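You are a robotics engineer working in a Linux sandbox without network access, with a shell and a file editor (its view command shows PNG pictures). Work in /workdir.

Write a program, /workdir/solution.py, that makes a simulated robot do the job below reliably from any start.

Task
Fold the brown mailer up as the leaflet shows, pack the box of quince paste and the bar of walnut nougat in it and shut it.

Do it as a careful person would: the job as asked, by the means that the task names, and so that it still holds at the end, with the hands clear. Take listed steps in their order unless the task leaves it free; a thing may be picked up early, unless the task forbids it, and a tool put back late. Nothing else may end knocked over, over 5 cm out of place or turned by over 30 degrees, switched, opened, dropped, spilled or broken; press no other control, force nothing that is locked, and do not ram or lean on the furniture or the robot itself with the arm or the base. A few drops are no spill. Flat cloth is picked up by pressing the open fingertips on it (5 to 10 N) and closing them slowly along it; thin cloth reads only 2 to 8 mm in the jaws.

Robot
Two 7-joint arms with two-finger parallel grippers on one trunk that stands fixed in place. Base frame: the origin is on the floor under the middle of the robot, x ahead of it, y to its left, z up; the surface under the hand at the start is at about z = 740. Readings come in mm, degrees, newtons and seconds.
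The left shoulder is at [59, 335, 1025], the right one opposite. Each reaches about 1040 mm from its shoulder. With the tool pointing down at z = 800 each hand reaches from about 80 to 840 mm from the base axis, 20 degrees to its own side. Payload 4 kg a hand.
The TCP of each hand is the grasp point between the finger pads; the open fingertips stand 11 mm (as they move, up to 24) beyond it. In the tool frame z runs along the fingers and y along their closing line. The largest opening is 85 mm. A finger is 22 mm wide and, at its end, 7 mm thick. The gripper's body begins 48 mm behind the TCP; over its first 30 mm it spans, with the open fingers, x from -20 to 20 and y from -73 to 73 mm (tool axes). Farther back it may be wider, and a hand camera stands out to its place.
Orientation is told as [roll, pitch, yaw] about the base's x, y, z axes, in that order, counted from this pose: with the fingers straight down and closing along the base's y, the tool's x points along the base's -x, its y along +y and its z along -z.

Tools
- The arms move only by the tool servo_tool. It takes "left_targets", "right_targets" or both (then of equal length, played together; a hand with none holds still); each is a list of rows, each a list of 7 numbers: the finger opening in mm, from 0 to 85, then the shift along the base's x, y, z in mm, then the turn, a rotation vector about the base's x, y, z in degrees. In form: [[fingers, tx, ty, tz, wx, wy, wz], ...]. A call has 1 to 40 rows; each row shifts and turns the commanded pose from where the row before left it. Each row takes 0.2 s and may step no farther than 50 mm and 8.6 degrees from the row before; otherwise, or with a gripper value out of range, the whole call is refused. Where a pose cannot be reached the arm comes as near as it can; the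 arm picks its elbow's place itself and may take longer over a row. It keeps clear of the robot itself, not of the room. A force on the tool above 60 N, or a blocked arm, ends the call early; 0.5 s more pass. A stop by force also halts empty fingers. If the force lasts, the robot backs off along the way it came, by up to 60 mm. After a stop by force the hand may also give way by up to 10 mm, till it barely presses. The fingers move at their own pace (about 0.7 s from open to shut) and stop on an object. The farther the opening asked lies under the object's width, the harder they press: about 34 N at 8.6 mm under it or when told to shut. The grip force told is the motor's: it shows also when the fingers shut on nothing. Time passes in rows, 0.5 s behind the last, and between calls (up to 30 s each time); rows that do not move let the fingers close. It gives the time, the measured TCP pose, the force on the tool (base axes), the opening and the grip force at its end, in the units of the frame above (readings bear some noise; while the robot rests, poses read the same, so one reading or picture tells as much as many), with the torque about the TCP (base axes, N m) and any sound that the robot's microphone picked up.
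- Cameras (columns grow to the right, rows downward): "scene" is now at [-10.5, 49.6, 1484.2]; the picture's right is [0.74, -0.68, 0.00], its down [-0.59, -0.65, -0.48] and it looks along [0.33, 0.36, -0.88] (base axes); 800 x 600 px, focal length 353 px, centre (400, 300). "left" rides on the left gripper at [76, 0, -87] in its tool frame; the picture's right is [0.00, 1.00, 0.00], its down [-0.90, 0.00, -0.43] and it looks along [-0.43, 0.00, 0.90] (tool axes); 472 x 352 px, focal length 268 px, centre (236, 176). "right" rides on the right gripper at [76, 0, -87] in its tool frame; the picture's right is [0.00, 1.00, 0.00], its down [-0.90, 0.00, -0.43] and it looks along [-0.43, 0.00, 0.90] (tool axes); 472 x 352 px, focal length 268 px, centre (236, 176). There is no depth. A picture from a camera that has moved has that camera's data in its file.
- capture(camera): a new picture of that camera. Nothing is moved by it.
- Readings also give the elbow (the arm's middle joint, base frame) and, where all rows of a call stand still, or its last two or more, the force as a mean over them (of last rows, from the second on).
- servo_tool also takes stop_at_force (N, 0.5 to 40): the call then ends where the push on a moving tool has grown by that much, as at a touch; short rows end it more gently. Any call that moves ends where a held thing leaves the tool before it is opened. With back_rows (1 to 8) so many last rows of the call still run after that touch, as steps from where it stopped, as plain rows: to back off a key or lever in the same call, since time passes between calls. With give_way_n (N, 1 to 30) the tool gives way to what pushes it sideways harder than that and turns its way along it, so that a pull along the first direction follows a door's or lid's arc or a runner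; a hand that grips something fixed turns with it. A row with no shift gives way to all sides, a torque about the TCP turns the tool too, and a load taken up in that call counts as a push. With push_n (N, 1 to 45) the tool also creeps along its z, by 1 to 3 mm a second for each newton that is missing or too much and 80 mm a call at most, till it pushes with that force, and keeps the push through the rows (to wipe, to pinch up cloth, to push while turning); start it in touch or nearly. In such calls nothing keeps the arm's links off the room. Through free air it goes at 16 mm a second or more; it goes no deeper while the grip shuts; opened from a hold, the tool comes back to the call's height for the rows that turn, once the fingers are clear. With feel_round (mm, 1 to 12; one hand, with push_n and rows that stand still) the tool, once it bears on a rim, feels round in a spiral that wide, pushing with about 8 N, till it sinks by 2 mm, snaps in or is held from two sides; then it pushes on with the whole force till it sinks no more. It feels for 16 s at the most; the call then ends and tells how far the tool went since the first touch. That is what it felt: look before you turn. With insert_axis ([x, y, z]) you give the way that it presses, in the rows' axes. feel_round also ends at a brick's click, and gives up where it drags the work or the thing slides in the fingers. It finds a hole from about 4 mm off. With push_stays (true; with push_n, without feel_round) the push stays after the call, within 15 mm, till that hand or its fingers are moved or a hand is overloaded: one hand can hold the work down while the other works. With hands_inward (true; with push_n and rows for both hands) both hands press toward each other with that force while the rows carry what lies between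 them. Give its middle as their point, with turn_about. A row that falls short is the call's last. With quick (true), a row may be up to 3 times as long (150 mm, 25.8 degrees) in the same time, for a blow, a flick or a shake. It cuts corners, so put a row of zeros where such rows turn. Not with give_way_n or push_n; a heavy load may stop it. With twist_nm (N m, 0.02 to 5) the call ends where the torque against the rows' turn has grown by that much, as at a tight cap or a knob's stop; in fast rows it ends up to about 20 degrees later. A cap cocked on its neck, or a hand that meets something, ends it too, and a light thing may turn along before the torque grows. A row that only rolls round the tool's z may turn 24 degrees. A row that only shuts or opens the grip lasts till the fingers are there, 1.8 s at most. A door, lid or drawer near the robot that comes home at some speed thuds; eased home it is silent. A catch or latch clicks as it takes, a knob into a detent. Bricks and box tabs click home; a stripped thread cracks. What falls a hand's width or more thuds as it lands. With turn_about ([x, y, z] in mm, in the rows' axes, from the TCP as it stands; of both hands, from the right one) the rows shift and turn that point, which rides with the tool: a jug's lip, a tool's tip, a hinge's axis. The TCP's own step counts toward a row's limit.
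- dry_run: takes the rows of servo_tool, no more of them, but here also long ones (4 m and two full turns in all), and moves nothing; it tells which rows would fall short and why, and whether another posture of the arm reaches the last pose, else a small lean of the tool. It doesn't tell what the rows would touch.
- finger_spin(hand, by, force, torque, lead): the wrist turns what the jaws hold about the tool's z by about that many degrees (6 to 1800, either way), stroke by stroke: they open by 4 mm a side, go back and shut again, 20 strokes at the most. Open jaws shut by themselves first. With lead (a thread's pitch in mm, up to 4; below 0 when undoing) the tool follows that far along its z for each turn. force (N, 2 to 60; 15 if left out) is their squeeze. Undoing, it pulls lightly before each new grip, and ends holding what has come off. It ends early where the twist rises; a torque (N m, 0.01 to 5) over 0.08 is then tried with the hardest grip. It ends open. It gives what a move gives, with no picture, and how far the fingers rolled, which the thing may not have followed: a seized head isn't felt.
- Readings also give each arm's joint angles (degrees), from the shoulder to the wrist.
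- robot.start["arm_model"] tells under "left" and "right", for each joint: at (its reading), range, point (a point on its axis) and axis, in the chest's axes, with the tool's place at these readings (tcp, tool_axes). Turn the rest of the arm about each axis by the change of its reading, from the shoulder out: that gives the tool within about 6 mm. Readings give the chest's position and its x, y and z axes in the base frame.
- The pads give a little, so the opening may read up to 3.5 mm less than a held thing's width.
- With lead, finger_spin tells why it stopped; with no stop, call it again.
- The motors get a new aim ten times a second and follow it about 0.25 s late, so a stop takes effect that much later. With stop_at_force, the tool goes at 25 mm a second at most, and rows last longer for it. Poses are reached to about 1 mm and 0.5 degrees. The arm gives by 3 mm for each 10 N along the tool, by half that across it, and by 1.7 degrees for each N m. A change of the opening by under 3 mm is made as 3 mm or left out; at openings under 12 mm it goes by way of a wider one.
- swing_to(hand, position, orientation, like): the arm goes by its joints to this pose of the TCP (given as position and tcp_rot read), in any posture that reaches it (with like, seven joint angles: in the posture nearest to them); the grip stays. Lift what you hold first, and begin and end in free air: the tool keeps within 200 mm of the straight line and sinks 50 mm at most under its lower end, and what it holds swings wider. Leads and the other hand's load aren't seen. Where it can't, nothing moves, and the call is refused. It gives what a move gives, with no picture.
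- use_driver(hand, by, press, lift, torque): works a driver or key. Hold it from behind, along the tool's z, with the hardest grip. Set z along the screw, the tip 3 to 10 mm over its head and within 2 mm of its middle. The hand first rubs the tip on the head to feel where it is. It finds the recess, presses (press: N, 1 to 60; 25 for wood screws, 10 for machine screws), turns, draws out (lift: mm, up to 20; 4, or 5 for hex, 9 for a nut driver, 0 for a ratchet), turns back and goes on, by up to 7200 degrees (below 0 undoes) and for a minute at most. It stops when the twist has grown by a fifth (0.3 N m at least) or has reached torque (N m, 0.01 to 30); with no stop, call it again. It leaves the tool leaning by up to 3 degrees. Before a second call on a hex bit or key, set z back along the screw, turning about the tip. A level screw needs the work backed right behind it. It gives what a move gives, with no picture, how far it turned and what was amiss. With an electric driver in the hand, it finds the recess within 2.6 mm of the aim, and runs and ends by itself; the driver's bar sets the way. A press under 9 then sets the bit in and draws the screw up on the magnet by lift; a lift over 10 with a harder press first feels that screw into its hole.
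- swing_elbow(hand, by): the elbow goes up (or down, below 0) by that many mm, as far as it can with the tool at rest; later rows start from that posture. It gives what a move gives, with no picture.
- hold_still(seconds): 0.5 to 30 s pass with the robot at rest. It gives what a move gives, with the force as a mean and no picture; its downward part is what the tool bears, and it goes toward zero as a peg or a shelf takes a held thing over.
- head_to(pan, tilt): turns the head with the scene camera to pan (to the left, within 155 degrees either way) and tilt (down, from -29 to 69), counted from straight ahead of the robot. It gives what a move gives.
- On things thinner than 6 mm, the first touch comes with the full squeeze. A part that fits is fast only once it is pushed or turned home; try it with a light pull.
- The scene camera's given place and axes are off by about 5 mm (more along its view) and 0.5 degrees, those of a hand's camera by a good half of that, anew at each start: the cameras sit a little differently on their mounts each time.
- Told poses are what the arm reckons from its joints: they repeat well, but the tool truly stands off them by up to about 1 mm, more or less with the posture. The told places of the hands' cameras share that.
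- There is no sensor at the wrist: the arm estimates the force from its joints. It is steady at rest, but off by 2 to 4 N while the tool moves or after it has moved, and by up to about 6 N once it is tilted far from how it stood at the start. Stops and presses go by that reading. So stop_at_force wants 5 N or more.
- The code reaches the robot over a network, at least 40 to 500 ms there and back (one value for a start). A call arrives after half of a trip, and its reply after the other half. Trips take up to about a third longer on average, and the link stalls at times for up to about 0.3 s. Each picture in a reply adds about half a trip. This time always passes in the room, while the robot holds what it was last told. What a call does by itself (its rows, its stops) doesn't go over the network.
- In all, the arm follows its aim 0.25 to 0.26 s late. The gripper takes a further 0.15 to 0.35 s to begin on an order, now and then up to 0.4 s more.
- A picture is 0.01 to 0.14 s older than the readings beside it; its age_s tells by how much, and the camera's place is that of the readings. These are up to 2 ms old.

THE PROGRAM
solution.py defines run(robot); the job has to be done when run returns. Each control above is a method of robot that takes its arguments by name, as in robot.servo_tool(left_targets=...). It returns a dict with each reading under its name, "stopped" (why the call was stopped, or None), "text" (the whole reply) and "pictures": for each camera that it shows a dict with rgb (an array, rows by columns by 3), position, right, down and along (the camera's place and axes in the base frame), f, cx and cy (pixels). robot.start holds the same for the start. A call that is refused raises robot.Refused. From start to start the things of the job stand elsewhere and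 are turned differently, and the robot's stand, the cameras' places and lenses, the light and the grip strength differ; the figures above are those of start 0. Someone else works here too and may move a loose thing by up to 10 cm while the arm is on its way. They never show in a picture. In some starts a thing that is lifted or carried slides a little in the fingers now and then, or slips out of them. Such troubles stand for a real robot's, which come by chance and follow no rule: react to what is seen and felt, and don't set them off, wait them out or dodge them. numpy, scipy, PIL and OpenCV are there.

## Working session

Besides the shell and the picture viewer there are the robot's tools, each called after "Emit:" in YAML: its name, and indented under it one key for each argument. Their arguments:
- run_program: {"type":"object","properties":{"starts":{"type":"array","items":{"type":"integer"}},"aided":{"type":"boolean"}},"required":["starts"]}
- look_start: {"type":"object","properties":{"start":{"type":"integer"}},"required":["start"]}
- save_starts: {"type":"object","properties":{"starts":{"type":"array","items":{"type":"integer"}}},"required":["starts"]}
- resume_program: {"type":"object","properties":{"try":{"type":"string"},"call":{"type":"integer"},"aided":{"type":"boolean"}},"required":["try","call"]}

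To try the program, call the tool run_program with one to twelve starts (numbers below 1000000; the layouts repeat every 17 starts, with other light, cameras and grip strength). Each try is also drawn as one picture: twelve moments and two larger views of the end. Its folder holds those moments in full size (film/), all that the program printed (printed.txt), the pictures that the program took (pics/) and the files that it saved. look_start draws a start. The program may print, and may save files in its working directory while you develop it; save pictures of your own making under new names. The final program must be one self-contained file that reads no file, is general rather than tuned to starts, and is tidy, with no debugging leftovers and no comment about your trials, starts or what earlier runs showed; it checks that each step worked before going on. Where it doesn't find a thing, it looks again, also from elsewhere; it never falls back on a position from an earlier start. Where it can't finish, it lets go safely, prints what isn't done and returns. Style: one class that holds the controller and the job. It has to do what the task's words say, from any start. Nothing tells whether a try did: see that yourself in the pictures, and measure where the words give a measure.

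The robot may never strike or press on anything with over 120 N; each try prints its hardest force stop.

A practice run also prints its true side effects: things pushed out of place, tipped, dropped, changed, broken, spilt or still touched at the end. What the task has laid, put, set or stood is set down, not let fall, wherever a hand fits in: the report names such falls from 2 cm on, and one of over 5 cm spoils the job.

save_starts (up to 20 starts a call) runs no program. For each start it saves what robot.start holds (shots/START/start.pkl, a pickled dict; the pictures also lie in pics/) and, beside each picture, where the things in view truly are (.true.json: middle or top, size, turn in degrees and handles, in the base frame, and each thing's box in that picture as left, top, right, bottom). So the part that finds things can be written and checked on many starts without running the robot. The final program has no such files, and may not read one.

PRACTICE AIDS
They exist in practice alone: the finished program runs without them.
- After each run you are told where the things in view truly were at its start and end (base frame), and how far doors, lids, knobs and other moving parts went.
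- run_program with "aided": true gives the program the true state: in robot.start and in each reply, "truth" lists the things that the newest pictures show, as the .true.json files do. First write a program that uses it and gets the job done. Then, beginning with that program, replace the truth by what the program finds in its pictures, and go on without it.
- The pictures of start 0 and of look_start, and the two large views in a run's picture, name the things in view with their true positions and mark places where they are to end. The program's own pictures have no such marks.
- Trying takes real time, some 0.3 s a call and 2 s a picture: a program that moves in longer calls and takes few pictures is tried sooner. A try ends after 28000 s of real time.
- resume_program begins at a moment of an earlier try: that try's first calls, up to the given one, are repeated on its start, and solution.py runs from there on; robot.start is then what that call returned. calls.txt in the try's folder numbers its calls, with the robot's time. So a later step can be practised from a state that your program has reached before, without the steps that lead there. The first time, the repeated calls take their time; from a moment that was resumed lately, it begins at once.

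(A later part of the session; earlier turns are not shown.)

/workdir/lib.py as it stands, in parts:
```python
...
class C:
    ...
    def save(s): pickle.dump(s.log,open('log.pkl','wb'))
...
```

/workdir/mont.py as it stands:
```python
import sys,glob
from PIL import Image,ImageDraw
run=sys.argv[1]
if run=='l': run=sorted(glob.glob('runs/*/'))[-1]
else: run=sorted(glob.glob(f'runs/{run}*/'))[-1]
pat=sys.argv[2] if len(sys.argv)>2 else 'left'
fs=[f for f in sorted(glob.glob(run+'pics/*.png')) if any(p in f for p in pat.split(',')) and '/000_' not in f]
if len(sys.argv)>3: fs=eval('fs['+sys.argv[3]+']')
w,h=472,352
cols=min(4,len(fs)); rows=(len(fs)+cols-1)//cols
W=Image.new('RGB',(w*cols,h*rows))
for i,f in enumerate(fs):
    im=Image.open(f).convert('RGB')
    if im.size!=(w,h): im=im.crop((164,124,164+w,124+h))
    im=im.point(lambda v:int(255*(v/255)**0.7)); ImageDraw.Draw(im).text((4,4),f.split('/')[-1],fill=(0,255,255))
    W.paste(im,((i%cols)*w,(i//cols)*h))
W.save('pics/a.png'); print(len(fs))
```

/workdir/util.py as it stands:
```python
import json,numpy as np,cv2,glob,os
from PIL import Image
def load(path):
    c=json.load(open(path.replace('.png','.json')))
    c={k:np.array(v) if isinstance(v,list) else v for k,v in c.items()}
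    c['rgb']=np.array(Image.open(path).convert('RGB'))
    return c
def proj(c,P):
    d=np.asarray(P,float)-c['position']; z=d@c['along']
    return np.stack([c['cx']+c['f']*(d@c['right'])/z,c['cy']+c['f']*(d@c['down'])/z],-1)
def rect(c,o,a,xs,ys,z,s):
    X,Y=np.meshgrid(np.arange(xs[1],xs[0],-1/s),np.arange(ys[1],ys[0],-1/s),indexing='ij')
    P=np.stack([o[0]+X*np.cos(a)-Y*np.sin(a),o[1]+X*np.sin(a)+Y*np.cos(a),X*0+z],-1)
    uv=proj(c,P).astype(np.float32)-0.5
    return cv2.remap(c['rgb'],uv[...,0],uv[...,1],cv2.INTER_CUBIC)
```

View /workdir/start0/pics/000_scene.png

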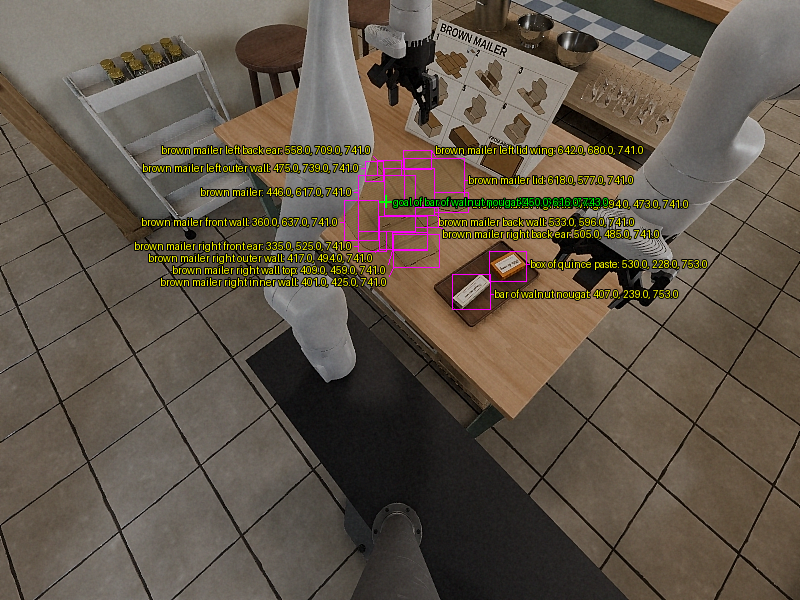

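```bash
cd /workdir && ls pics runs/002_start0/pics runs/003_start0/pics runs/004_start0/pics; cat ex/e7.py ex/e5.py; python3 - <<'E'
import json,pickle,numpy as np
for s in range(17):
    T={}
    for c in ['scene','left','right']:
        for t in json.load(open(f'shots/{s}/pics/000_{c}.true.json'))['things']: T[t['name']]=t
    m=T['brown mailer']
    print(s,m['centre'],m['yaw']+90,[(n,t['centre'],t.get('yaw')) for n,t in T.items() if 'mailer' not in n])
st=pickle.load(open('shots/0/start.pkl','rb'))
print(st.keys()); print(st['arm_model'])
E
```

```text
pics:
a.png
m0.png
m1.png
m2.png

runs/002_start0/pics:
000_left.json
000_left.png
000_right.json
000_right.png
000_scene.json
000_scene.png
008_scene.json
008_scene.png

runs/003_start0/pics:
000_left.json
000_left.png
000_right.json
000_right.png
000_scene.json
000_scene.png
002_left.json
002_left.png
004_left.json
004_left.png
007_left.json
007_left.png
009_left.json
009_left.png
011_left.json
011_left.png
014_left.json
014_left.png
016_left.json
016_left.png
018_left.json
018_left.png
021_left.json
021_left.png
023_left.json
023_left.png
025_left.json
025_left.png
026_scene.json
026_scene.png

runs/004_start0/pics:
000_left.json
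000_left.png
000_right.json
000_right.png
000_scene.json
000_scene.png
002_left.json
002_left.png
004_left.json
004_left.png
007_left.json
007_left.png
009_left.json
009_left.png
011_left.json
011_left.png
014_left.json
014_left.png
def run(robot):
    c=C(robot); c.o=V(384,278,740); c.a=-10.8; c.M=rot(Z,c.a); c.cmd['left'][2]=0; c.cmd['right'][2]=0
    def K(th,r=50,off=12,y=-25):
        t=np.radians(th); u=V(-np.cos(t),0,np.sin(t)); n=V(np.sin(t),0,np.cos(t))
        return V(-56.5,y,1.5)+u*r-n*off
    D=rpy(0,0,0)
    def P(th,r=50):
        q=K(th,r,1.5,y=-55); return tip(q,D,0,x=-11)
    for top,hold in ((120,0),(120,5),(120,30),(120,30),(132,0),(132,30)):
        c.go(right=[P(t) for t in np.linspace(70,top,6)],mm=20); c.show(f'push {top}','r')
        if hold: c.take(robot.hold_still(seconds=hold))
        c.go(right=[P(t) for t in np.linspace(top,55,6)],mm=20); c.show(f'  rel after {hold}','r')
    c.take(robot.hold_still(seconds=30)); c.show('later','r')
    # hand-to-hand guard
    c.go(right=(V(-100,-55,150),D,0),left=(V(40,86,150),D,0))
    c.go(right=(V(500,-100,1000),D,0),left=(V(500,200,1000),D,0),world=True)
    import re
    def probe(tag,RL,RR,g=0,dz=0):
        c.go(right=(V(500,-100,1000),RR,g),left=(V(500,150,1000+dz),RL,g),world=True)
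        r=robot.dry_run(left_targets=[[g,0,-6,0,0,0,0]]*40)
        m=re.search(r'row (\d+)',r['text'])
        print(tag,250-6*int(m.group(1)) if m else None, r['text'][:200] if tag=='vv' else '')
    probe('vv',D,D)
    probe('vv open',D,D,85)
    probe('vv x-on',rpy(0,0,-90),rpy(0,0,90))
    for t in (15,30,45):
        probe(f'v/{t}',rpy(0,0,-90),rot(X,t)@rpy(0,0,90))
        probe(f'v/{t} dz50',rpy(0,0,-90),rot(X,t)@rpy(0,0,90),dz=50)
    probe('30/30',rot(X,-30)@rpy(0,0,-90),rot(X,30)@rpy(0,0,90))
    probe('0/45 y-on',D,rot(X,45)@D)
    probe('0/45 y-on open',D,rot(X,45)@D,85)
    c.save()
def run(robot):
    c=C(robot); c.o=V(371,281,740); c.a=-10.5; c.M=rot(Z,c.a); c.cmd['left'][2]=0; c.cmd['right'][2]=70
    p,R=c.local('left')
    c.go(left=(p-[0,0,6],R,0)); c.show('pin')
    def B(th,push,phi,g=70,y=-25,dz=0,under=1.2):
        t=np.radians(th); r=64.5-push
        R=rot(Y,phi)@rpy(0,0,90)
        return tip((-56.5-r*np.cos(t)-under*np.sin(t),y,1.5-under*np.cos(t)+r*np.sin(t)+dz),R,g,y=g/2)
    c.go(right=[B(0,-8,0,dz=40),B(0,-8,0,dz=10)],mm=10); c.show('down','r')
    c.go(right=[B(0,9,0,dz=10),B(20,9,0,dz=-3),B(35,7,0,dz=-5),B(50,4,0,dz=-7),B(60,3,0,dz=-9)],mm=4); c.show('push','r')
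    c.go(right=B(60,3,0,dz=-9)); c.show('hold','r')
    c.go(right=B(30,-8,0,dz=-9),mm=5); c.show('rel','r')
    c.go(left=[(p+[0,0,30],R,0),(p+[100,250,200],R,0)]); c.show('away')
    def G(th,g,r=45,y=-25,dz=0,dn=0,xt=0):
        t=np.radians(th); u=V(-np.cos(t),0,np.sin(t)); n=V(np.sin(t),0,np.cos(t))
        R=rot(Y,th-90+xt)@rpy(0,0,90)
        return (V(-56.5,y,1.5+dz)+u*r+n*dn,R,g)
    D=rpy(0,0,90)
    c.go(right=tip((-50,-25,22),D,70,y=-35),mm=10); c.show('pre','r')
    c.go(right=tip((-50,-25,3),D,70,y=-35),mm=10); c.show('pre','r')
    for g in(60,50,40,30,20,10,0):
        c.go(right=tip((-52,-25,2),D,g,y=-g/2),mm=10); c.show(f'g{g}','r')
    c.cap('right')
    for th in(90,105,120,135):
        c.go(right=G(th,0,r=26,dz=-1),mm=3,deg=3); c.take(robot.hold_still(seconds=1)); c.show(f'th{th}','r'); print(c.M.T@c.last['right_wrist_torque'])
        c.go(right=G(th-10,0,r=26),mm=3,deg=3); c.take(robot.hold_still(seconds=1)); c.show(f'  -10','r'); print(c.M.T@c.last['right_wrist_torque'])
        c.go(right=G(th-25,0,r=26),mm=3,deg=3); c.show(f'  -25','r')
        c.go(right=G(th-25,40,r=32),mm=3,deg=3); c.take(robot.hold_still(seconds=1));c.show(f'  open','r'); print(c.M.T@c.last['right_wrist_torque'])
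        c.take(robot.hold_still(seconds=10));c.show(f'  wait','r')
        c.go(right=G(th-25,0,r=26),mm=3,deg=3)
    c.save()
0 [446.0, 617.0, 741.0] -13.0 [('box of quince paste', [530.0, 228.0, 753.0], 169.0), ('bar of walnut nougat', [407.0, 239.0, 753.0], 180.0)]
1 [425.0, 613.0, 741.0] 30.0 [('box of quince paste', [432.0, 239.0, 753.0], -55.0), ('bar of walnut nougat', [512.0, 144.0, 753.0], -44.0), ('walnut sweets tray', [476.0, 187.0, 746.0], -139.0)]
2 [419.0, 646.0, 741.0] -39.0 [('box of quince paste', [476.0, 291.0, 753.0], -85.0), ('bar of walnut nougat', [499.0, 169.0, 753.0], -74.0)]
3 [519.0, 579.0, 741.0] -46.0 [('box of quince paste', [590.0, 233.0, 753.0], -72.0), ('bar of walnut nougat', [641.0, 120.0, 753.0], -61.0)]
4 [404.0, 585.0, 741.0] 9.0 [('box of quince paste', [480.0, 243.0, 753.0], -135.0), ('bar of walnut nougat', [402.0, 147.0, 753.0], -124.0), ('walnut sweets tray', [437.0, 190.0, 746.0], 141.0)]
5 [368.0, 281.0, 741.0] -11.0 [('box of quince paste', [404.0, -133.0, 753.0], -89.0), ('bar of walnut nougat', [418.0, -256.0, 753.0], -78.0), ('walnut sweets tray', [412.0, -201.0, 746.0], -173.0)]
6 [498.0, 579.0, 741.0] 29.0 [('box of quince paste', [417.0, 257.0, 753.0], -15.0), ('bar of walnut nougat', [540.0, 239.0, 753.0], -4.0), ('walnut sweets tray', [485.0, 247.0, 746.0], -99.0)]
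7 [412.0, 690.0, 741.0] 21.0 [('box of quince paste', [399.0, 272.0, 753.0], -27.0), ('bar of walnut nougat', [515.0, 228.0, 753.0], -16.0), ('walnut sweets tray', [462.0, 248.0, 746.0], -111.0)]
8 [438.0, 686.0, 741.0] -3.0 [('box of quince paste', [569.0, 423.0, 753.0], -93.0), ('bar of walnut nougat', [576.0, 299.0, 753.0], -82.0), ('walnut sweets tray', [573.0, 355.0, 746.0], -177.0)]
9 [444.0, 616.0, 741.0] -16.0 [('box of quince paste', [507.0, 265.0, 753.0], 169.0), ('bar of walnut nougat', [383.0, 275.0, 753.0], -180.0)]
10 [439.0, 613.0, 741.0] 5.0 [('box of quince paste', [382.0, 183.0, 753.0], 46.0), ('bar of walnut nougat', [458.0, 281.0, 753.0], 57.0), ('walnut sweets tray', [424.0, 237.0, 746.0], -38.0)]
11 [404.0, 635.0, 741.0] -30.0 [('box of quince paste', [386.0, 152.0, 753.0], 49.0), ('bar of walnut nougat', [457.0, 253.0, 753.0], 60.0)]
12 [456.0, 630.0, 741.0] -21.0 [('box of quince paste', [409.0, 326.0, 753.0], -108.0), ('bar of walnut nougat', [384.0, 205.0, 753.0], -97.0), ('walnut sweets tray', [396.0, 260.0, 746.0], 168.0)]
13 [523.0, 585.0, 741.0] -48.0 [('box of quince paste', [536.0, 168.0, 753.0], 133.0), ('bar of walnut nougat', [443.0, 250.0, 753.0], 144.0)]
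14 [428.0, 606.0, 741.0] -19.0 [('box of quince paste', [485.0, 150.0, 753.0], 71.0), ('bar of walnut nougat', [513.0, 271.0, 753.0], 82.0)]
15 [444.0, 643.0, 741.0] 1.0 [('box of quince paste', [530.0, 296.0, 753.0], -148.0), ('bar of walnut nougat', [432.0, 220.0, 753.0], -137.0), ('walnut sweets tray', [476.0, 254.0, 746.0], 128.0)]
16 [501.0, 658.0, 741.0] 28.0 [('box of quince paste', [529.0, 243.0, 753.0], -85.0), ('bar of walnut nougat', [552.0, 121.0, 753.0], -74.0)]
dict_keys(['stopped', 'text', 'clock', 'left_position', 'left_tcp_rot', 'left_force', 'left_wrist_torque', 'left_finger_gap', 'left_gripper_force', 'left_joint angles', 'left_elbow', 'right_position', 'right_tcp_rot', 'right_force', 'right_wrist_torque', 'right_finger_gap', 'right_gripper_force', 'right_joint angles', 'right_elbow', 'chest position', 'chest axes', 'head pan, tilt', 'pictures', 'arm_model'])
{'left': {'at': [-5.56, 28.61, 38.08, 77.66, -17.41, 79.49, -136.54], 'range': [[-175.0, 175.0], [-126.0, 126.0], [-175.0, 175.0], [2.0, 145.0], [-175.0, 175.0], [-117.0, 117.0], [-175.0, 175.0]], 'point': [[60.0, 330.0, -128.4], [59.5, 335.4, 0.0], [159.1, 351.4, 184.7], [263.3, 356.5, 367.5], [416.4, 492.5, 328.0], [492.3, 563.9, 308.8], [492.5, 564.1, 141.4]], 'axis': [[0.0, 0.0, -1.0], [-0.0968, 0.9953, 0.0], [0.4766, 0.0464, 0.8779], [-0.615, 0.7311, 0.2953], [0.7155, 0.6749, -0.1807], [-0.686, 0.7276, 0.001], [0.0005, 0.0019, -1.0]], 'slides': [False, False, False, False, False, False, False], 'tcp': [492.6, 564.4, -0.7], 'tool_axes': [[-1.0, 0.0025, -0.0005], [0.0025, 1.0, 0.0019], [0.0005, 0.0019, -1.0]]}, 'right': {'at': [52.34, 25.75, 2.61, 70.68, -1.23, 83.57, 130.13], 'range': [[-175.0, 175.0], [-126.0, 126.0], [-175.0, 175.0], [2.0, 145.0], [-175.0, 175.0], [-117.0, 117.0], [-175.0, 175.0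]], 'point': [[60.0, -330.0, -128.4], [64.3, -333.3, 0.0], [125.2, -264.8, 189.5], [176.1, -188.4, 378.8], [304.8, -25.9, 355.5], [372.5, 54.6, 343.6], [372.2, 55.0, 176.2]], 'axis': [[0.0, 0.0, 1.0], [-0.7916, 0.611, 0.0], [-0.2655, -0.3439, -0.9007], [-0.7657, 0.6429, -0.0198], [-0.6407, -0.7596, 0.1116], [-0.7643, 0.6449, 0.0016], [0.0009, -0.0013, 1.0]], 'slides': [False, False, False, False, False, False, False], 'tcp': [372.1, 55.2, 34.1], 'tool_axes': [[-1.0, 0.0005, 0.0009], [0.0005, 1.0, 0.0013], [-0.0009, 0.0013, -1.0]]}}
```

View /workdir/pics/m0.png

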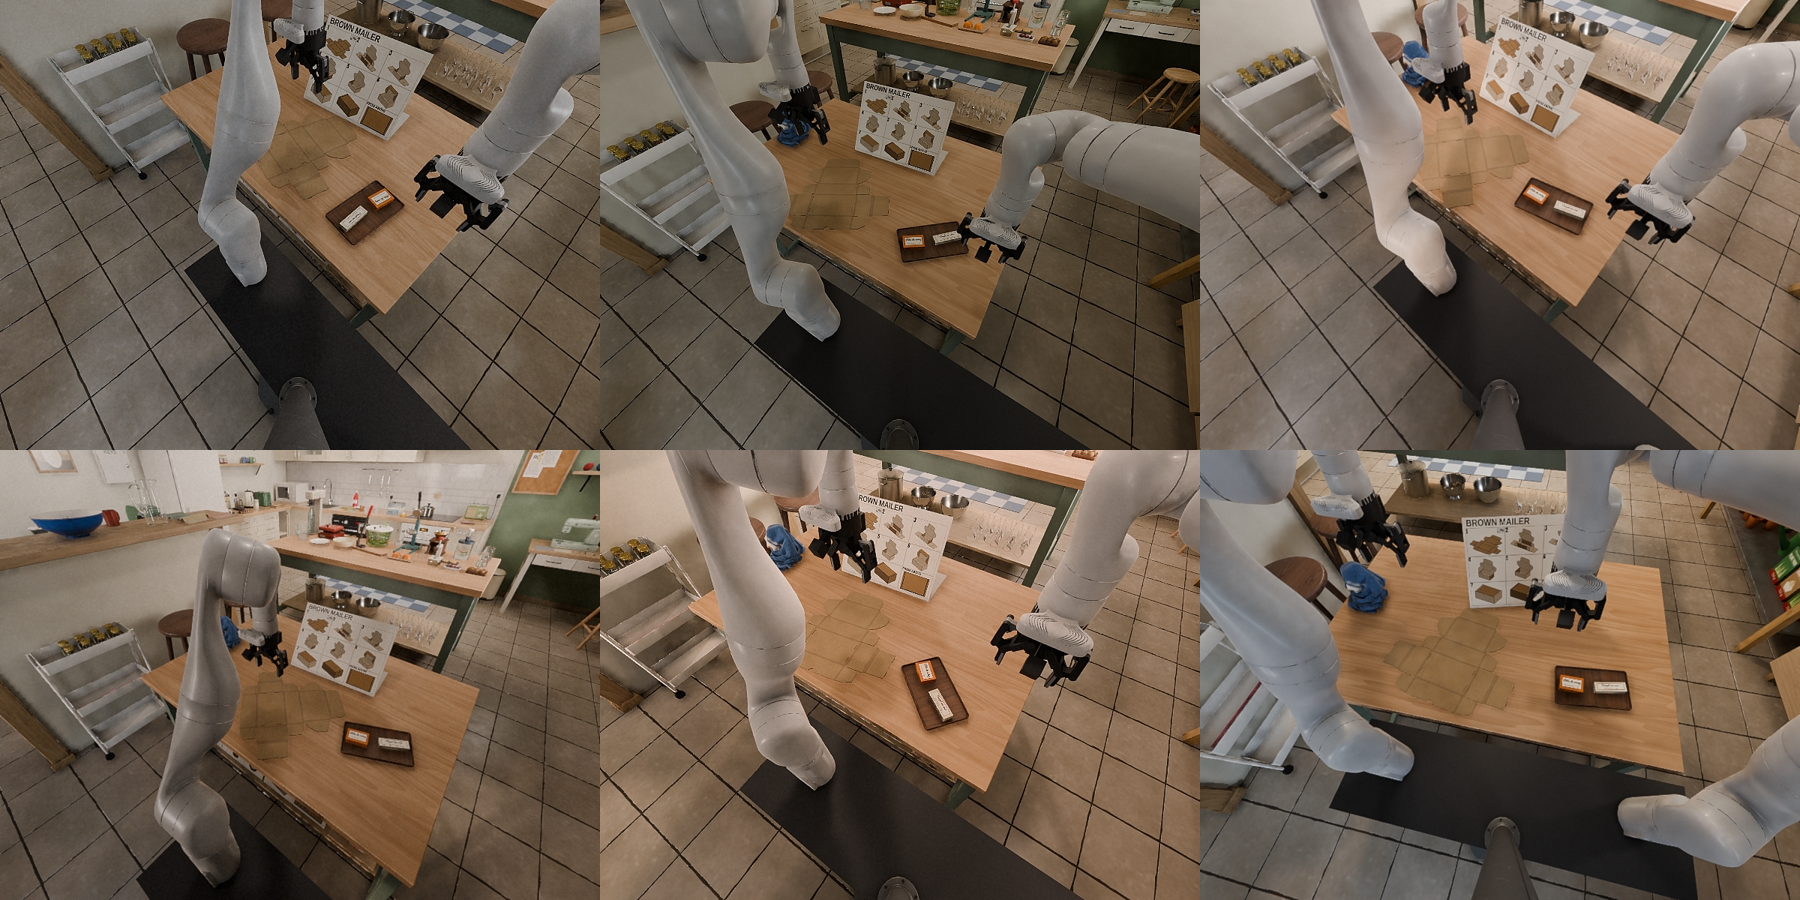

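```bash
cd /workdir && python3 mont.py 003 left && python3 - <<'E'
from PIL import Image
for f in ['m0','m1','m2','a']:
    print(f,Image.open(f'/workdir/pics/{f}.png').size)
E
```

```text
11
m0 (1800, 900)
m1 (1800, 900)
m2 (1800, 900)
a (1888, 1056)
```

View /workdir/pics/a.png

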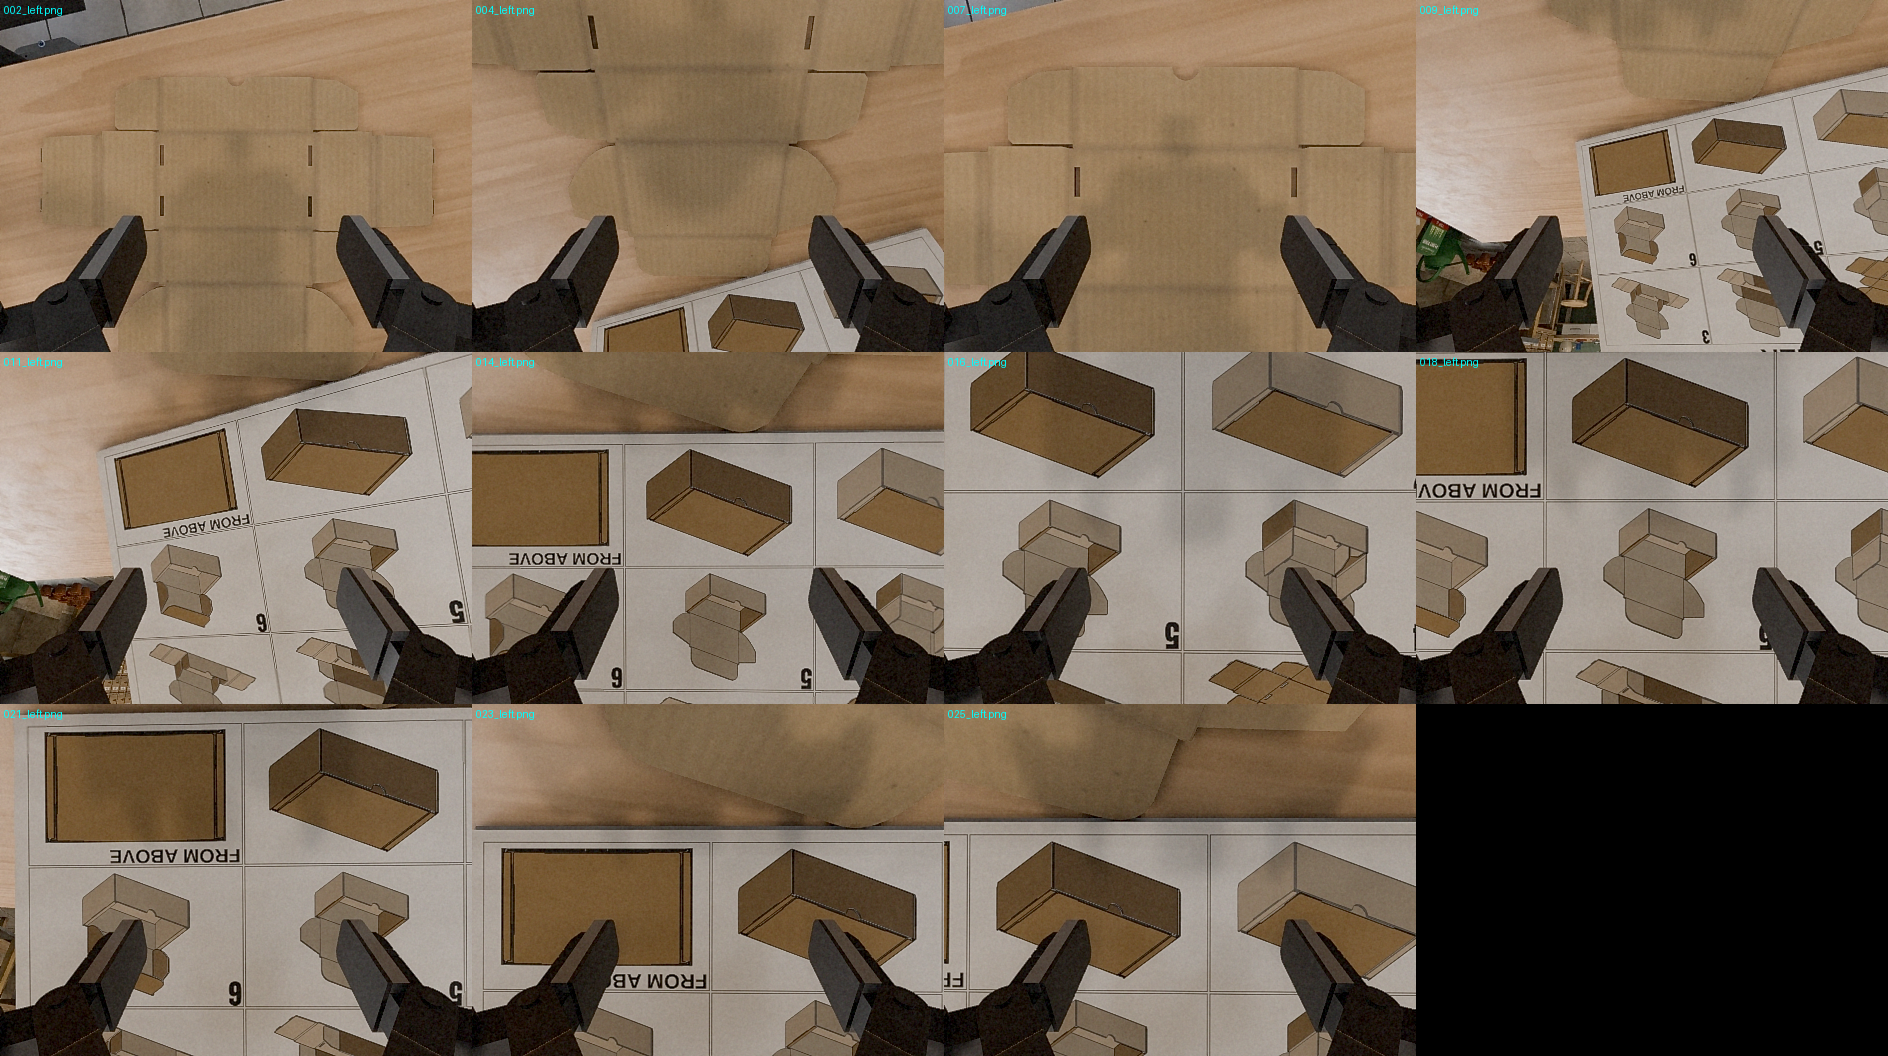

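```bash
cd /workdir && cat > maps.py <<'E'
from util import *
ims=[]
for s in range(17):
    c=load(f'shots/{s}/pics/000_scene.png')
    im=rect(c,(0,0),0,(150,1150),(-500,1250),740,0.27).copy()
    im=(255*(im/255.)**0.7).astype(np.uint8)
    def px(x,y): return (int((1250-y)*.27),int((1150-x)*.27))
    for x in range(200,1150,200): cv2.line(im,px(x,-500),px(x,1250),(0,255,255),1); cv2.putText(im,str(x),px(x,-380),0,.35,(0,255,255))
    for y in range(-400,1250,200): cv2.line(im,px(150,y),px(1150,y),(0,255,255),1); cv2.putText(im,str(y),px(160,y),0,.35,(0,255,255))
    cv2.putText(im,str(s),(5,20),0,.7,(255,0,0),2)
    ims.append(im)
ims+= [ims[0]*0]*3
Image.fromarray(np.vstack([np.hstack(ims[i:i+4]) for i in range(0,20,4)])).save('pics/a.png')
E
python3 maps.py
```

```text
(no output)
```

View /workdir/pics/a.png

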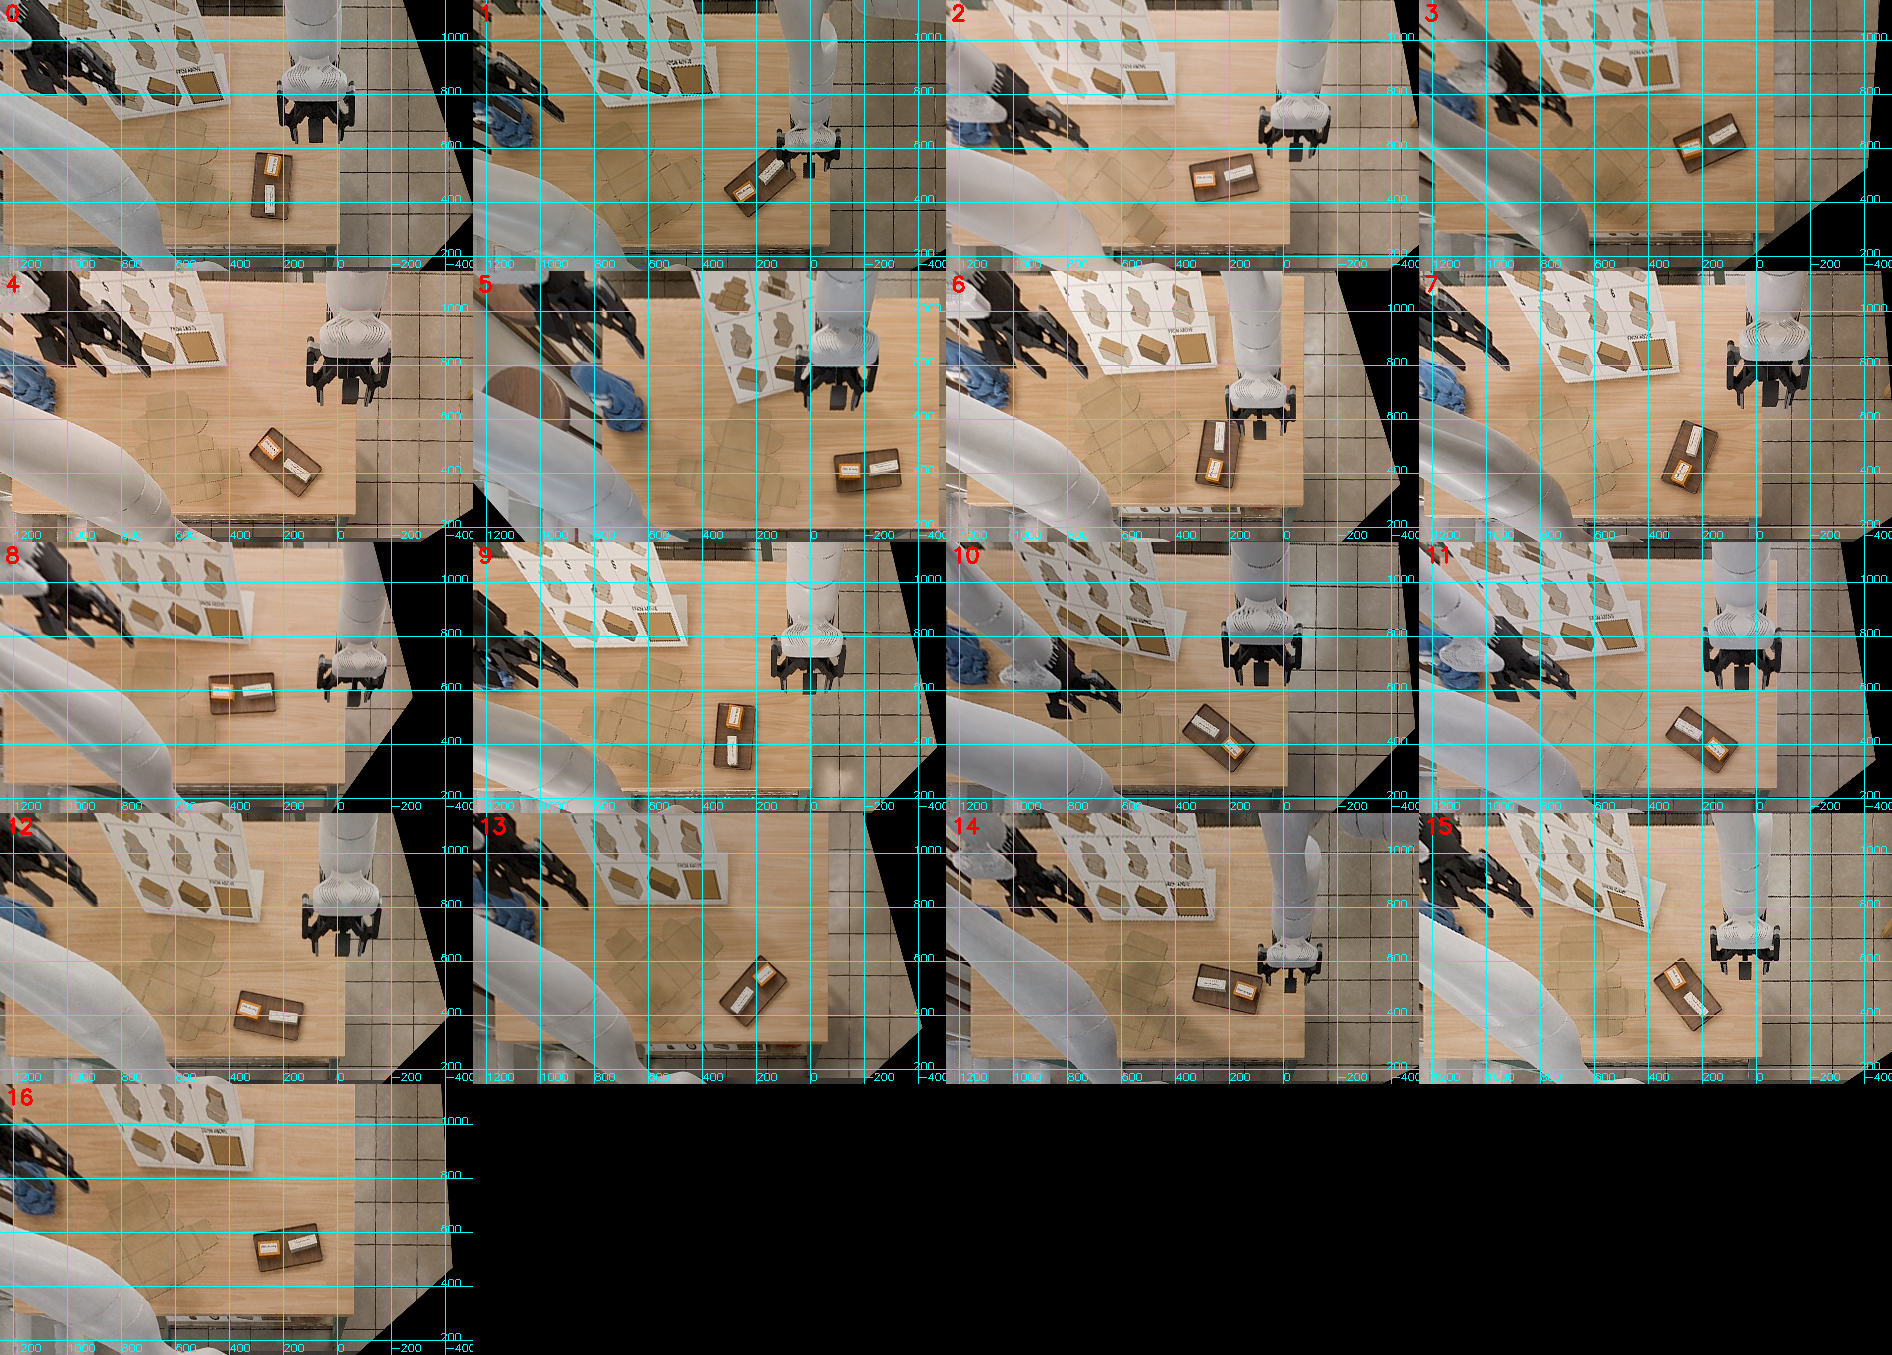

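```bash
cd /workdir && cat > lib.py <<'E'
import numpy as np, pickle
from scipy.spatial.transform import Rotation as Rot
DOWN=np.diag([-1.,1,-1]); TABLE=740.
L,R='left','right'
def V(*a): return np.array(a,float)
def rz(a): return Rot.from_euler('z',a,degrees=True).as_matrix()
def cs(a): return V(np.cos(np.radians(a)),np.sin(np.radians(a)))
def ext(g): return np.sqrt(57**2-(g/2-5.5)**2)-32.6
def pose(p,yaw=0,lean=(0,0),gap=0,off=(0,0),grip=None):
    return V(*p,yaw,*lean,gap,*off,gap if grip is None else grip)
def tcp(q):
    M=Rot.from_rotvec([-q[5],q[4],0],degrees=True).as_matrix()@rz(q[3])@DOWN
    return q[:3]-M@V(q[7],q[8],ext(q[6])),M
def up(q,dz): return q+np.eye(10)[2]*dz
SHORT={'back wall':'B','front wall':'F','right back ear':'rbe','left back ear':'lbe','right front ear':'rfe','left front ear':'lfe','right outer wall':'rO','left outer wall':'lO','right wall top':'rT','left wall top':'lT','right inner wall':'rI','left inner wall':'lI','lid':'L','right lid wing':'rW','left lid wing':'lW','tuck flap':'T'}
class C:
    def __init__(s,robot):
        s.r=robot; s.last=robot.start; s.T={}; s.n=0; s.seen=[]; s.o=V(0,0,TABLE); s.a=0
        s.q={}
        for h in(L,R):
            g=s.last[h+'_finger_gap']; g=0 if g<1.5 else min(85,g)
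            s.q[h]=pose((0,0,0),-100 if h==L else 100,gap=g); s.sync(h)
        s.take(robot.start)
    def take(s,r):
        if 'left_position' in r: s.last=r
        s.seen=[]
        for t in r.get('truth',[]) or []: s.T[t['name']]=t; s.seen.append(t['name'])
        s.n+=1
        return r
    def measured(s,h):
        q=s.q[h].copy(); M=Rot.from_euler('xyz',s.last[h+'_tcp_rot'],degrees=True).as_matrix()
        z=M[:,2]; q[4:6]=z[:2]/max(np.hypot(*z[:2]),1e-9)*np.degrees(np.arccos(np.clip(z[2],-1,1)))
        T=Rot.from_rotvec([q[5],-q[4],0],degrees=True).as_matrix()@M
        q[3]+=(np.degrees(np.arctan2(T[1,0],T[0,0]))-q[3]+180)%360-180
        q[:3]=s.last[h+'_position']+M@DOWN@V(q[7],q[8],ext(q[6]))
        return q
    def sync(s,h): s.q[h]=s.measured(h)
    def mailer(s):
        m=s.T['brown mailer']; s.o=V(*m['centre'][:2],TABLE); s.a=(m['yaw']+90+180)%360-180
    def at(s,p,yaw=0,lean=(0,0),gap=0,off=(0,0),grip=None):
        M=rz(s.a); return pose(s.o+M@V(*p),yaw+s.a,M[:2,:2]@V(*lean),gap,off,grip)
    def plan(s,ways,mm,deg,jaw):
        rows={h:[] for h in ways}; cur={h:s.q[h] for h in ways}
        for i in range(max(len(w) for w in ways.values())):
            to={h:w[min(i,len(w)-1)] for h,w in ways.items()}; n=1
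            for h in ways:
                P=[tcp(cur[h]+(to[h]-cur[h])*t) for t in np.linspace(0,1,5)]
                for (p0,M0),(p1,M1) in zip(P,P[1:]):
                    n=max(n,4*np.linalg.norm(p1-p0)/mm,4*np.degrees(Rot.from_matrix(M1@M0.T).magnitude())/deg)
                if jaw: n=max(n,abs(to[h][9]-cur[h][9])/jaw)
            n=int(np.ceil(n-1e-6))
            for h in ways:
                Q=[cur[h]+(to[h]-cur[h])*k/n for k in range(n+1)]
                for q0,q1 in zip(Q,Q[1:]):
                    (p0,M0),(p1,M1)=tcp(q0),tcp(q1)
                    rows[h].append([float(x) for x in (np.clip(q1[9] if jaw else to[h][9],0,85),*(p1-p0),*Rot.from_matrix(M1@M0.T).as_rotvec(degrees=True))])
            cur=to
        return rows,cur
    def go(s,mm=42,deg=8,jaw=0,**kw):
        ways={h:kw.pop(h) for h in(L,R) if h in kw}
        ways={h:(w if isinstance(w,list) else [w]) for h,w in ways.items()}
        rows,end=s.plan(ways,mm,deg,jaw)
        for i in range(0,len(next(iter(rows.values()))),40):
            r=s.take(s.r.servo_tool(**{h+'_targets':v[i:i+40] for h,v in rows.items()},**kw))
            if r['stopped'] or 'out of reach' in r['text']: break
        s.q.update(end)
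        for h in(L,R):
            if r['stopped'] or (h in ways and 'push_n' in kw) or h+' hand out of reach' in r['text']: s.sync(h)
        if 'out of reach' in r['text'] or (r['stopped'] and 'stop_at_force' not in kw): print('!!',r['stopped'],[l[:250] for l in r['text'].split('\n') if 'reach' in l])
        return r
    def mv(s,h,w,**kw): return s.go(**{h:w},**kw)
    def touch(s,h,q,above=8,below=8,f=5):
        s.mv(h,up(q,above),mm=25); r=s.mv(h,up(q,-below),mm=2,stop_at_force=f)
        return s.q[h][2]-q[2]
    def ang(s):
        return ' '.join(f"{SHORT[n[13:]]}={s.T[n]['now']:.0f}" for n in sorted(s.seen) if n[13:] in SHORT and abs(s.T[n]['now'])>0.4)
    def show(s,tag,hands='lr'):
        r=s.last; t=f"[{s.n-1}] {tag}"; M=rz(s.a)
        f=lambda v:'('+','.join(f'{x:.1f}' for x in v)+')'
        for h in(L,R):
            if h[0] in hands:
                q=s.measured(h); t+=f" | {h[0]}{f(M.T@(q[:3]-s.o))} F{f(M.T@r[h+'_force'])} g{r[h+'_finger_gap']}/{r[h+'_gripper_force']}"
        m=s.T['brown mailer']
        t+=f" | m{np.round(M.T@(np.array(m['centre'])-s.o)).astype(int).tolist()} y{(m['yaw']+90-s.a+180)%360-180:.0f} t{m['tilt']:.0f} {s.ang()}"
        if r['stopped']: t+=' STOP'
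        for l in r['text'].split('\n'):
            if 'sound' in l or 'click' in l: t+=' !! '+l[:120]
        print(t)
    def cap(s,c='scene'): return s.take(s.r.capture(camera=c))
    def wait(s,t): return s.take(s.r.hold_still(seconds=t))
E
cat > ex/f1.py <<'E'
def run(robot):
    c=C(robot); c.mailer()
    def tr():
        print([(n[:12],c.T[n]['centre'],c.T[n]['yaw']) for n in c.seen if 'mailer' not in n])
    c.go(right=pose((420,-150,950),0,gap=0))
    t=V(462,234); a=-5
    def G(t,a,z,g,grip=None,lean=(0,0)):
        p=t+cs(a+90)*67
        return pose((*p,TABLE+z),a,lean,gap=g,grip=grip)
    c.mv(L,G(t,a,130,30)); c.cap(L); tr()
    c.mv(L,G(t,a,20,30)); c.cap(L)
    print('floor',c.touch(L,G(t,a,4,30))); c.show('touch','l')
    c.mv(L,G(t,a,5.5,30)); c.mv(L,G(t,a,5.5,4,0)); c.wait(.5); c.show('grip','l'); c.cap(L); tr()
    c.mv(L,[G(V(600,180),40,5.5,4,0)],mm=15,deg=4); c.show('mid','l'); tr()
    c.mv(L,[G(V(770,135),90,5.5,4,0)],mm=15,deg=4); c.show('park','l'); tr()
    c.mv(L,G(V(770,135),90,5.5,30)); c.mv(L,G(V(770,135),90,120,30)); c.cap(L); tr()
    c.mv(L,c.at((0,0,120),90,gap=85)); c.mv(L,c.at((0,0,20),90,gap=85))
    print('card',c.touch(L,c.at((0,0,3),90,gap=85)))
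    c.mv(L,up(c.q[L],-3)); c.show('press','l'); z=c.q[L][2]-TABLE
    o0,a0=c.o.copy(),c.a
    for t in (.1,.3,.6,1):
        c.o=o0+(V(380,240,TABLE)-o0)*t; c.a=a0*(1-t)
        c.mv(L,c.at((0,0,z),90,gap=85),mm=12,deg=3); c.show(f'drag{t}','l')
    c.mv(L,c.at((0,0,200),90,gap=0)); c.mv(L,c.at((50,150,250),0,gap=0)); c.cap(); c.show('end','l'); tr()
E
./mk f1
```

```text
(no output)
```

Emit:
run_program:
  starts: [0]
  aided: true

```text
start 0: the program ran to its end; ended at 44 s after 28 calls; force stops 0; side effects: gift tray was pushed out of place; picture: runs/018_start0/film.png
truly, at the start (base frame, mm): brown mailer middle [446.0, 617.0, 741.0], turned -103.0 degrees; box of quince paste middle [530.0, 228.0, 753.0], turned 169.0 degrees; brown mailer inside top [450.0, 616.0, 743.0], turned -103.0 degrees; bar of walnut nougat middle [407.0, 239.0, 753.0], turned 180.0 degrees; brown mailer back wall middle [533.0, 596.0, 741.0], turned to -0.0 degrees (shut 90.0, open 0.0); brown mailer right back ear middle [505.0, 485.0, 741.0], turned to 0.0 degrees (shut 90.0, open 0.0); brown mailer right outer wall middle [417.0, 494.0, 741.0], turned to -0.0 degrees (shut 90.0, open 0.0); brown mailer lid middle [618.0, 577.0, 741.0], turned to -0.0 degrees (shut 90.0, open 0.0); brown mailer right wall top middle [409.0, 459.0, 741.0], turned to 0.0 degrees (shut 90.0, open 0.0); brown mailer right lid wing middle [594.0, 473.0, 741.0], turned to 0.0 degrees (shut 90.0, open 0.0); brown mailer front wall middle [360.0, 637.0, 741.0], turned to 0.0 degrees (shut 90.0, open 0.0); brown mailer left back ear middle [558.0, 709.0, 741.0], turned to 0.0 degrees (shut 90.0, open 0.0); brown mailer right front ear middle [335.0, 525.0, 741.0],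 turned to -0.0 degrees (shut 90.0, open 0.0); brown mailer right inner wall middle [401.0, 425.0, 741.0], turned to 0.0 degrees (shut 90.0, open 0.0); brown mailer left outer wall middle [475.0, 739.0, 741.0], turned to -0.0 degrees (shut 90.0, open 0.0); brown mailer left lid wing middle [642.0, 680.0, 741.0], turned to 0.0 degrees (shut 90.0, open 0.0)
truly, at the end (base frame, mm): box of quince paste middle [653.0, 221.0, 753.0], turned -146.0 degrees; bar of walnut nougat middle [558.0, 141.0, 753.0], turned -135.0 degrees; brown mailer right outer wall middle [409.0, 336.0, 742.0], turned to 0.0 degrees (shut 90.0, open 0.0); brown mailer right wall top middle [407.0, 300.0, 742.0], turned to 0.0 degrees (shut 90.0, open 0.0); brown mailer right front ear middle [322.0, 352.0, 742.0], turned to 0.0 degrees (shut 90.0, open 0.0); brown mailer right inner wall middle [405.0, 265.0, 742.0], turned to 0.0 degrees (shut 90.0, open 0.0); brown mailer left outer wall middle [423.0, 588.0, 742.0], turned to 0.0 degrees (shut 90.0, open 0.0); brown mailer left back ear middle [510.0, 572.0, 742.0], turned to 0.1 degrees (shut 90.0, open 0.0); brown mailer left front ear middle [335.0, 582.0, 742.0], turned to 0.0 degrees (shut 90.0, open 0.0); brown mailer left wall top middle [425.0, 624.0, 742.0], turned to 0.0 degrees (shut 90.0, open 0.0); brown mailer left lid wing middle [598.0, 558.0, 742.0], turned to 0.0 degrees (shut 90.0, open 0.0); brown mailer left inner wall middle [427.0, 659.0, 742.0], turned to 0.0 degrees (shut 90.0, open 0.0); walnut sweets tray middle [601.0, 177.0, 746.0], turned 130.0 degrees
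truly, parts that move: brown mailer back wall turns from 90 (shut) to 0 (open) degrees: -0 at the start, -0 to -0 on the way, -0 at the end; brown mailer right back ear turns from 90 (shut) to 0 (open) degrees: 0 at the start, 0 to 0 on the way, 0 at the end; brown mailer right outer wall turns from 90 (shut) to 0 (open) degrees: -0 at the start, -0 to -0 on the way, 0 at the end; brown mailer lid turns from 90 (shut) to 0 (open) degrees: -0 at the start, -0 to -0 on the way, 0 at the end; brown mailer right wall top turns from 90 (shut) to 0 (open) degrees: 0 at the start, 0 to 0 on the way, 0 at the end; brown mailer right lid wing turns from 90 (shut) to 0 (open) degrees: 0 at the start, 0 to 0 on the way, 0 at the end; brown mailer front wall turns from 90 (shut) to 0 (open) degrees: 0 at the start, 0 to 0 on the way, 0 at the end; brown mailer left back ear turns from 90 (shut) to 0 (open) degrees: 0 at the start, 0 to 0.1 on the way, 0.1 at the end
30.0, 228.0, 753.0], 169.0), ('bar of walnu', [407.0, 239.0, 753.0], 180.0), ('walnut sweet', [463.0, 234.0, 746.0], 85.0)]
floor -0.30272199039939096
[7] touch | l(92.1,-303.9,3.7) F(0.4,1.0,1.2) g29.9/0.2 | m[0, 0, 1] y0 t0  STOP
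[10] grip | l(92.8,-303.1,5.3) F(-0.4,0.6,-0.2) g4.1/30.0 | m[0, 0, 1] y0 t0 
[('box of quinc', [531.0, 226.0, 754.0], 169.0), ('bar of walnu', [407.0, 237.0, 753.0], -180.0), ('walnut sweet', [463.0, 232.0, 746.0], 85.0)]
[12] mid | l(194.2,-350.2,5.8) F(0.1,-0.4,-0.6) g4.1/31.4 | m[0, 0, 1] y0 t0 
[('box of quinc', [652.0, 223.0, 753.0], -146.0), ('bar of walnu', [557.0, 143.0, 753.0], -135.0), ('walnut sweet', [600.0, 179.0, 746.0], 130.0)]
!! None ['left hand out of reach, approached as far as the arm can: row 1 (row 1: joint 7 at its end (1 is at the shoulder); short by 12.0 mm and 4.0 degrees)']
[13] park | l(195.7,-352.3,5.9) F(0.2,2.1,0.1) g4.1/30.4 | m[0, 0, 1] y0 t0 
[('box of quinc', [653.0, 221.0, 753.0], -146.0), ('bar of walnu', [559.0, 141.0, 753.0], -135.0), ('walnut sweet', [601.0, 177.0, 746.0], 130.0)]
!! None ['left hand out of reach, approached as far as the arm can: row 1 (row 1: joint 7 at its end (1 is at the shoulder); short by 25.0 mm and 7.0 degrees)']
!! None ['left hand out of reach, approached as far as the arm can: row 1 (row 1: joint 7 at its end (1 is at the shoulder); short by 30.0 mm and 7.0 degrees)']
[('box of quinc', [653.0, 220.0, 753.0], -146.0), ('bar of walnu', [558.0, 140.0, 753.0], -135.0), ('walnut sweet', [601.0, 176.0, 746.0], 130.0)]
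card 0.6410496094816835
[21] press | l(-0.2,0.9,3.4) F(-0.3,-0.9,5.7) g85.7/0.4 | m[0, 0, 1] y0 t0 
[22] drag0.1 | l(0.3,1.9,3.3) F(-0.9,4.7,6.0) g85.7/0.7 | m[0, 11, 1] y1 t0 
[23] drag0.3 | l(-0.3,1.1,3.0) F(1.2,4.3,6.0) g85.7/1.4 | m[1, 33, 1] y1 t0 
[24] drag0.6 | l(0.5,0.5,3.2) F(0.3,1.9,6.1) g85.7/0.7 | m[4, 75, 1] y2 t0 
!! None ['left hand out of reach, approached as far as the arm can: row 1 (row 1: joint 6, 7 at its end (1 is at the shoulder); short by 8.0 mm and 0.0 degrees)']
[25] drag1 | l(25.7,147.4,3.2) F(0.9,3.1,4.8) g85.7/1.0 | m[36, 222, 1] y-3 t0 
!! None ['left hand out of reach, approached as far as the arm can: row 2 (row 2: joint 6, 7 at its end (1 is at the shoulder); short by 38.0 mm and 1.0 degrees)']
[28] end | l(49.9,150.2,249.4) F(-0.2,0.8,-0.4) g0.0/25.6 | m[36, 222, 2] y-3 t0 
[('box of quinc', [653.0, 221.0, 753.0], -146.0), ('bar of walnu', [558.0, 141.0, 753.0], -135.0), ('walnut sweet', [601.0, 177.0, 746.0], 130.0)]
```

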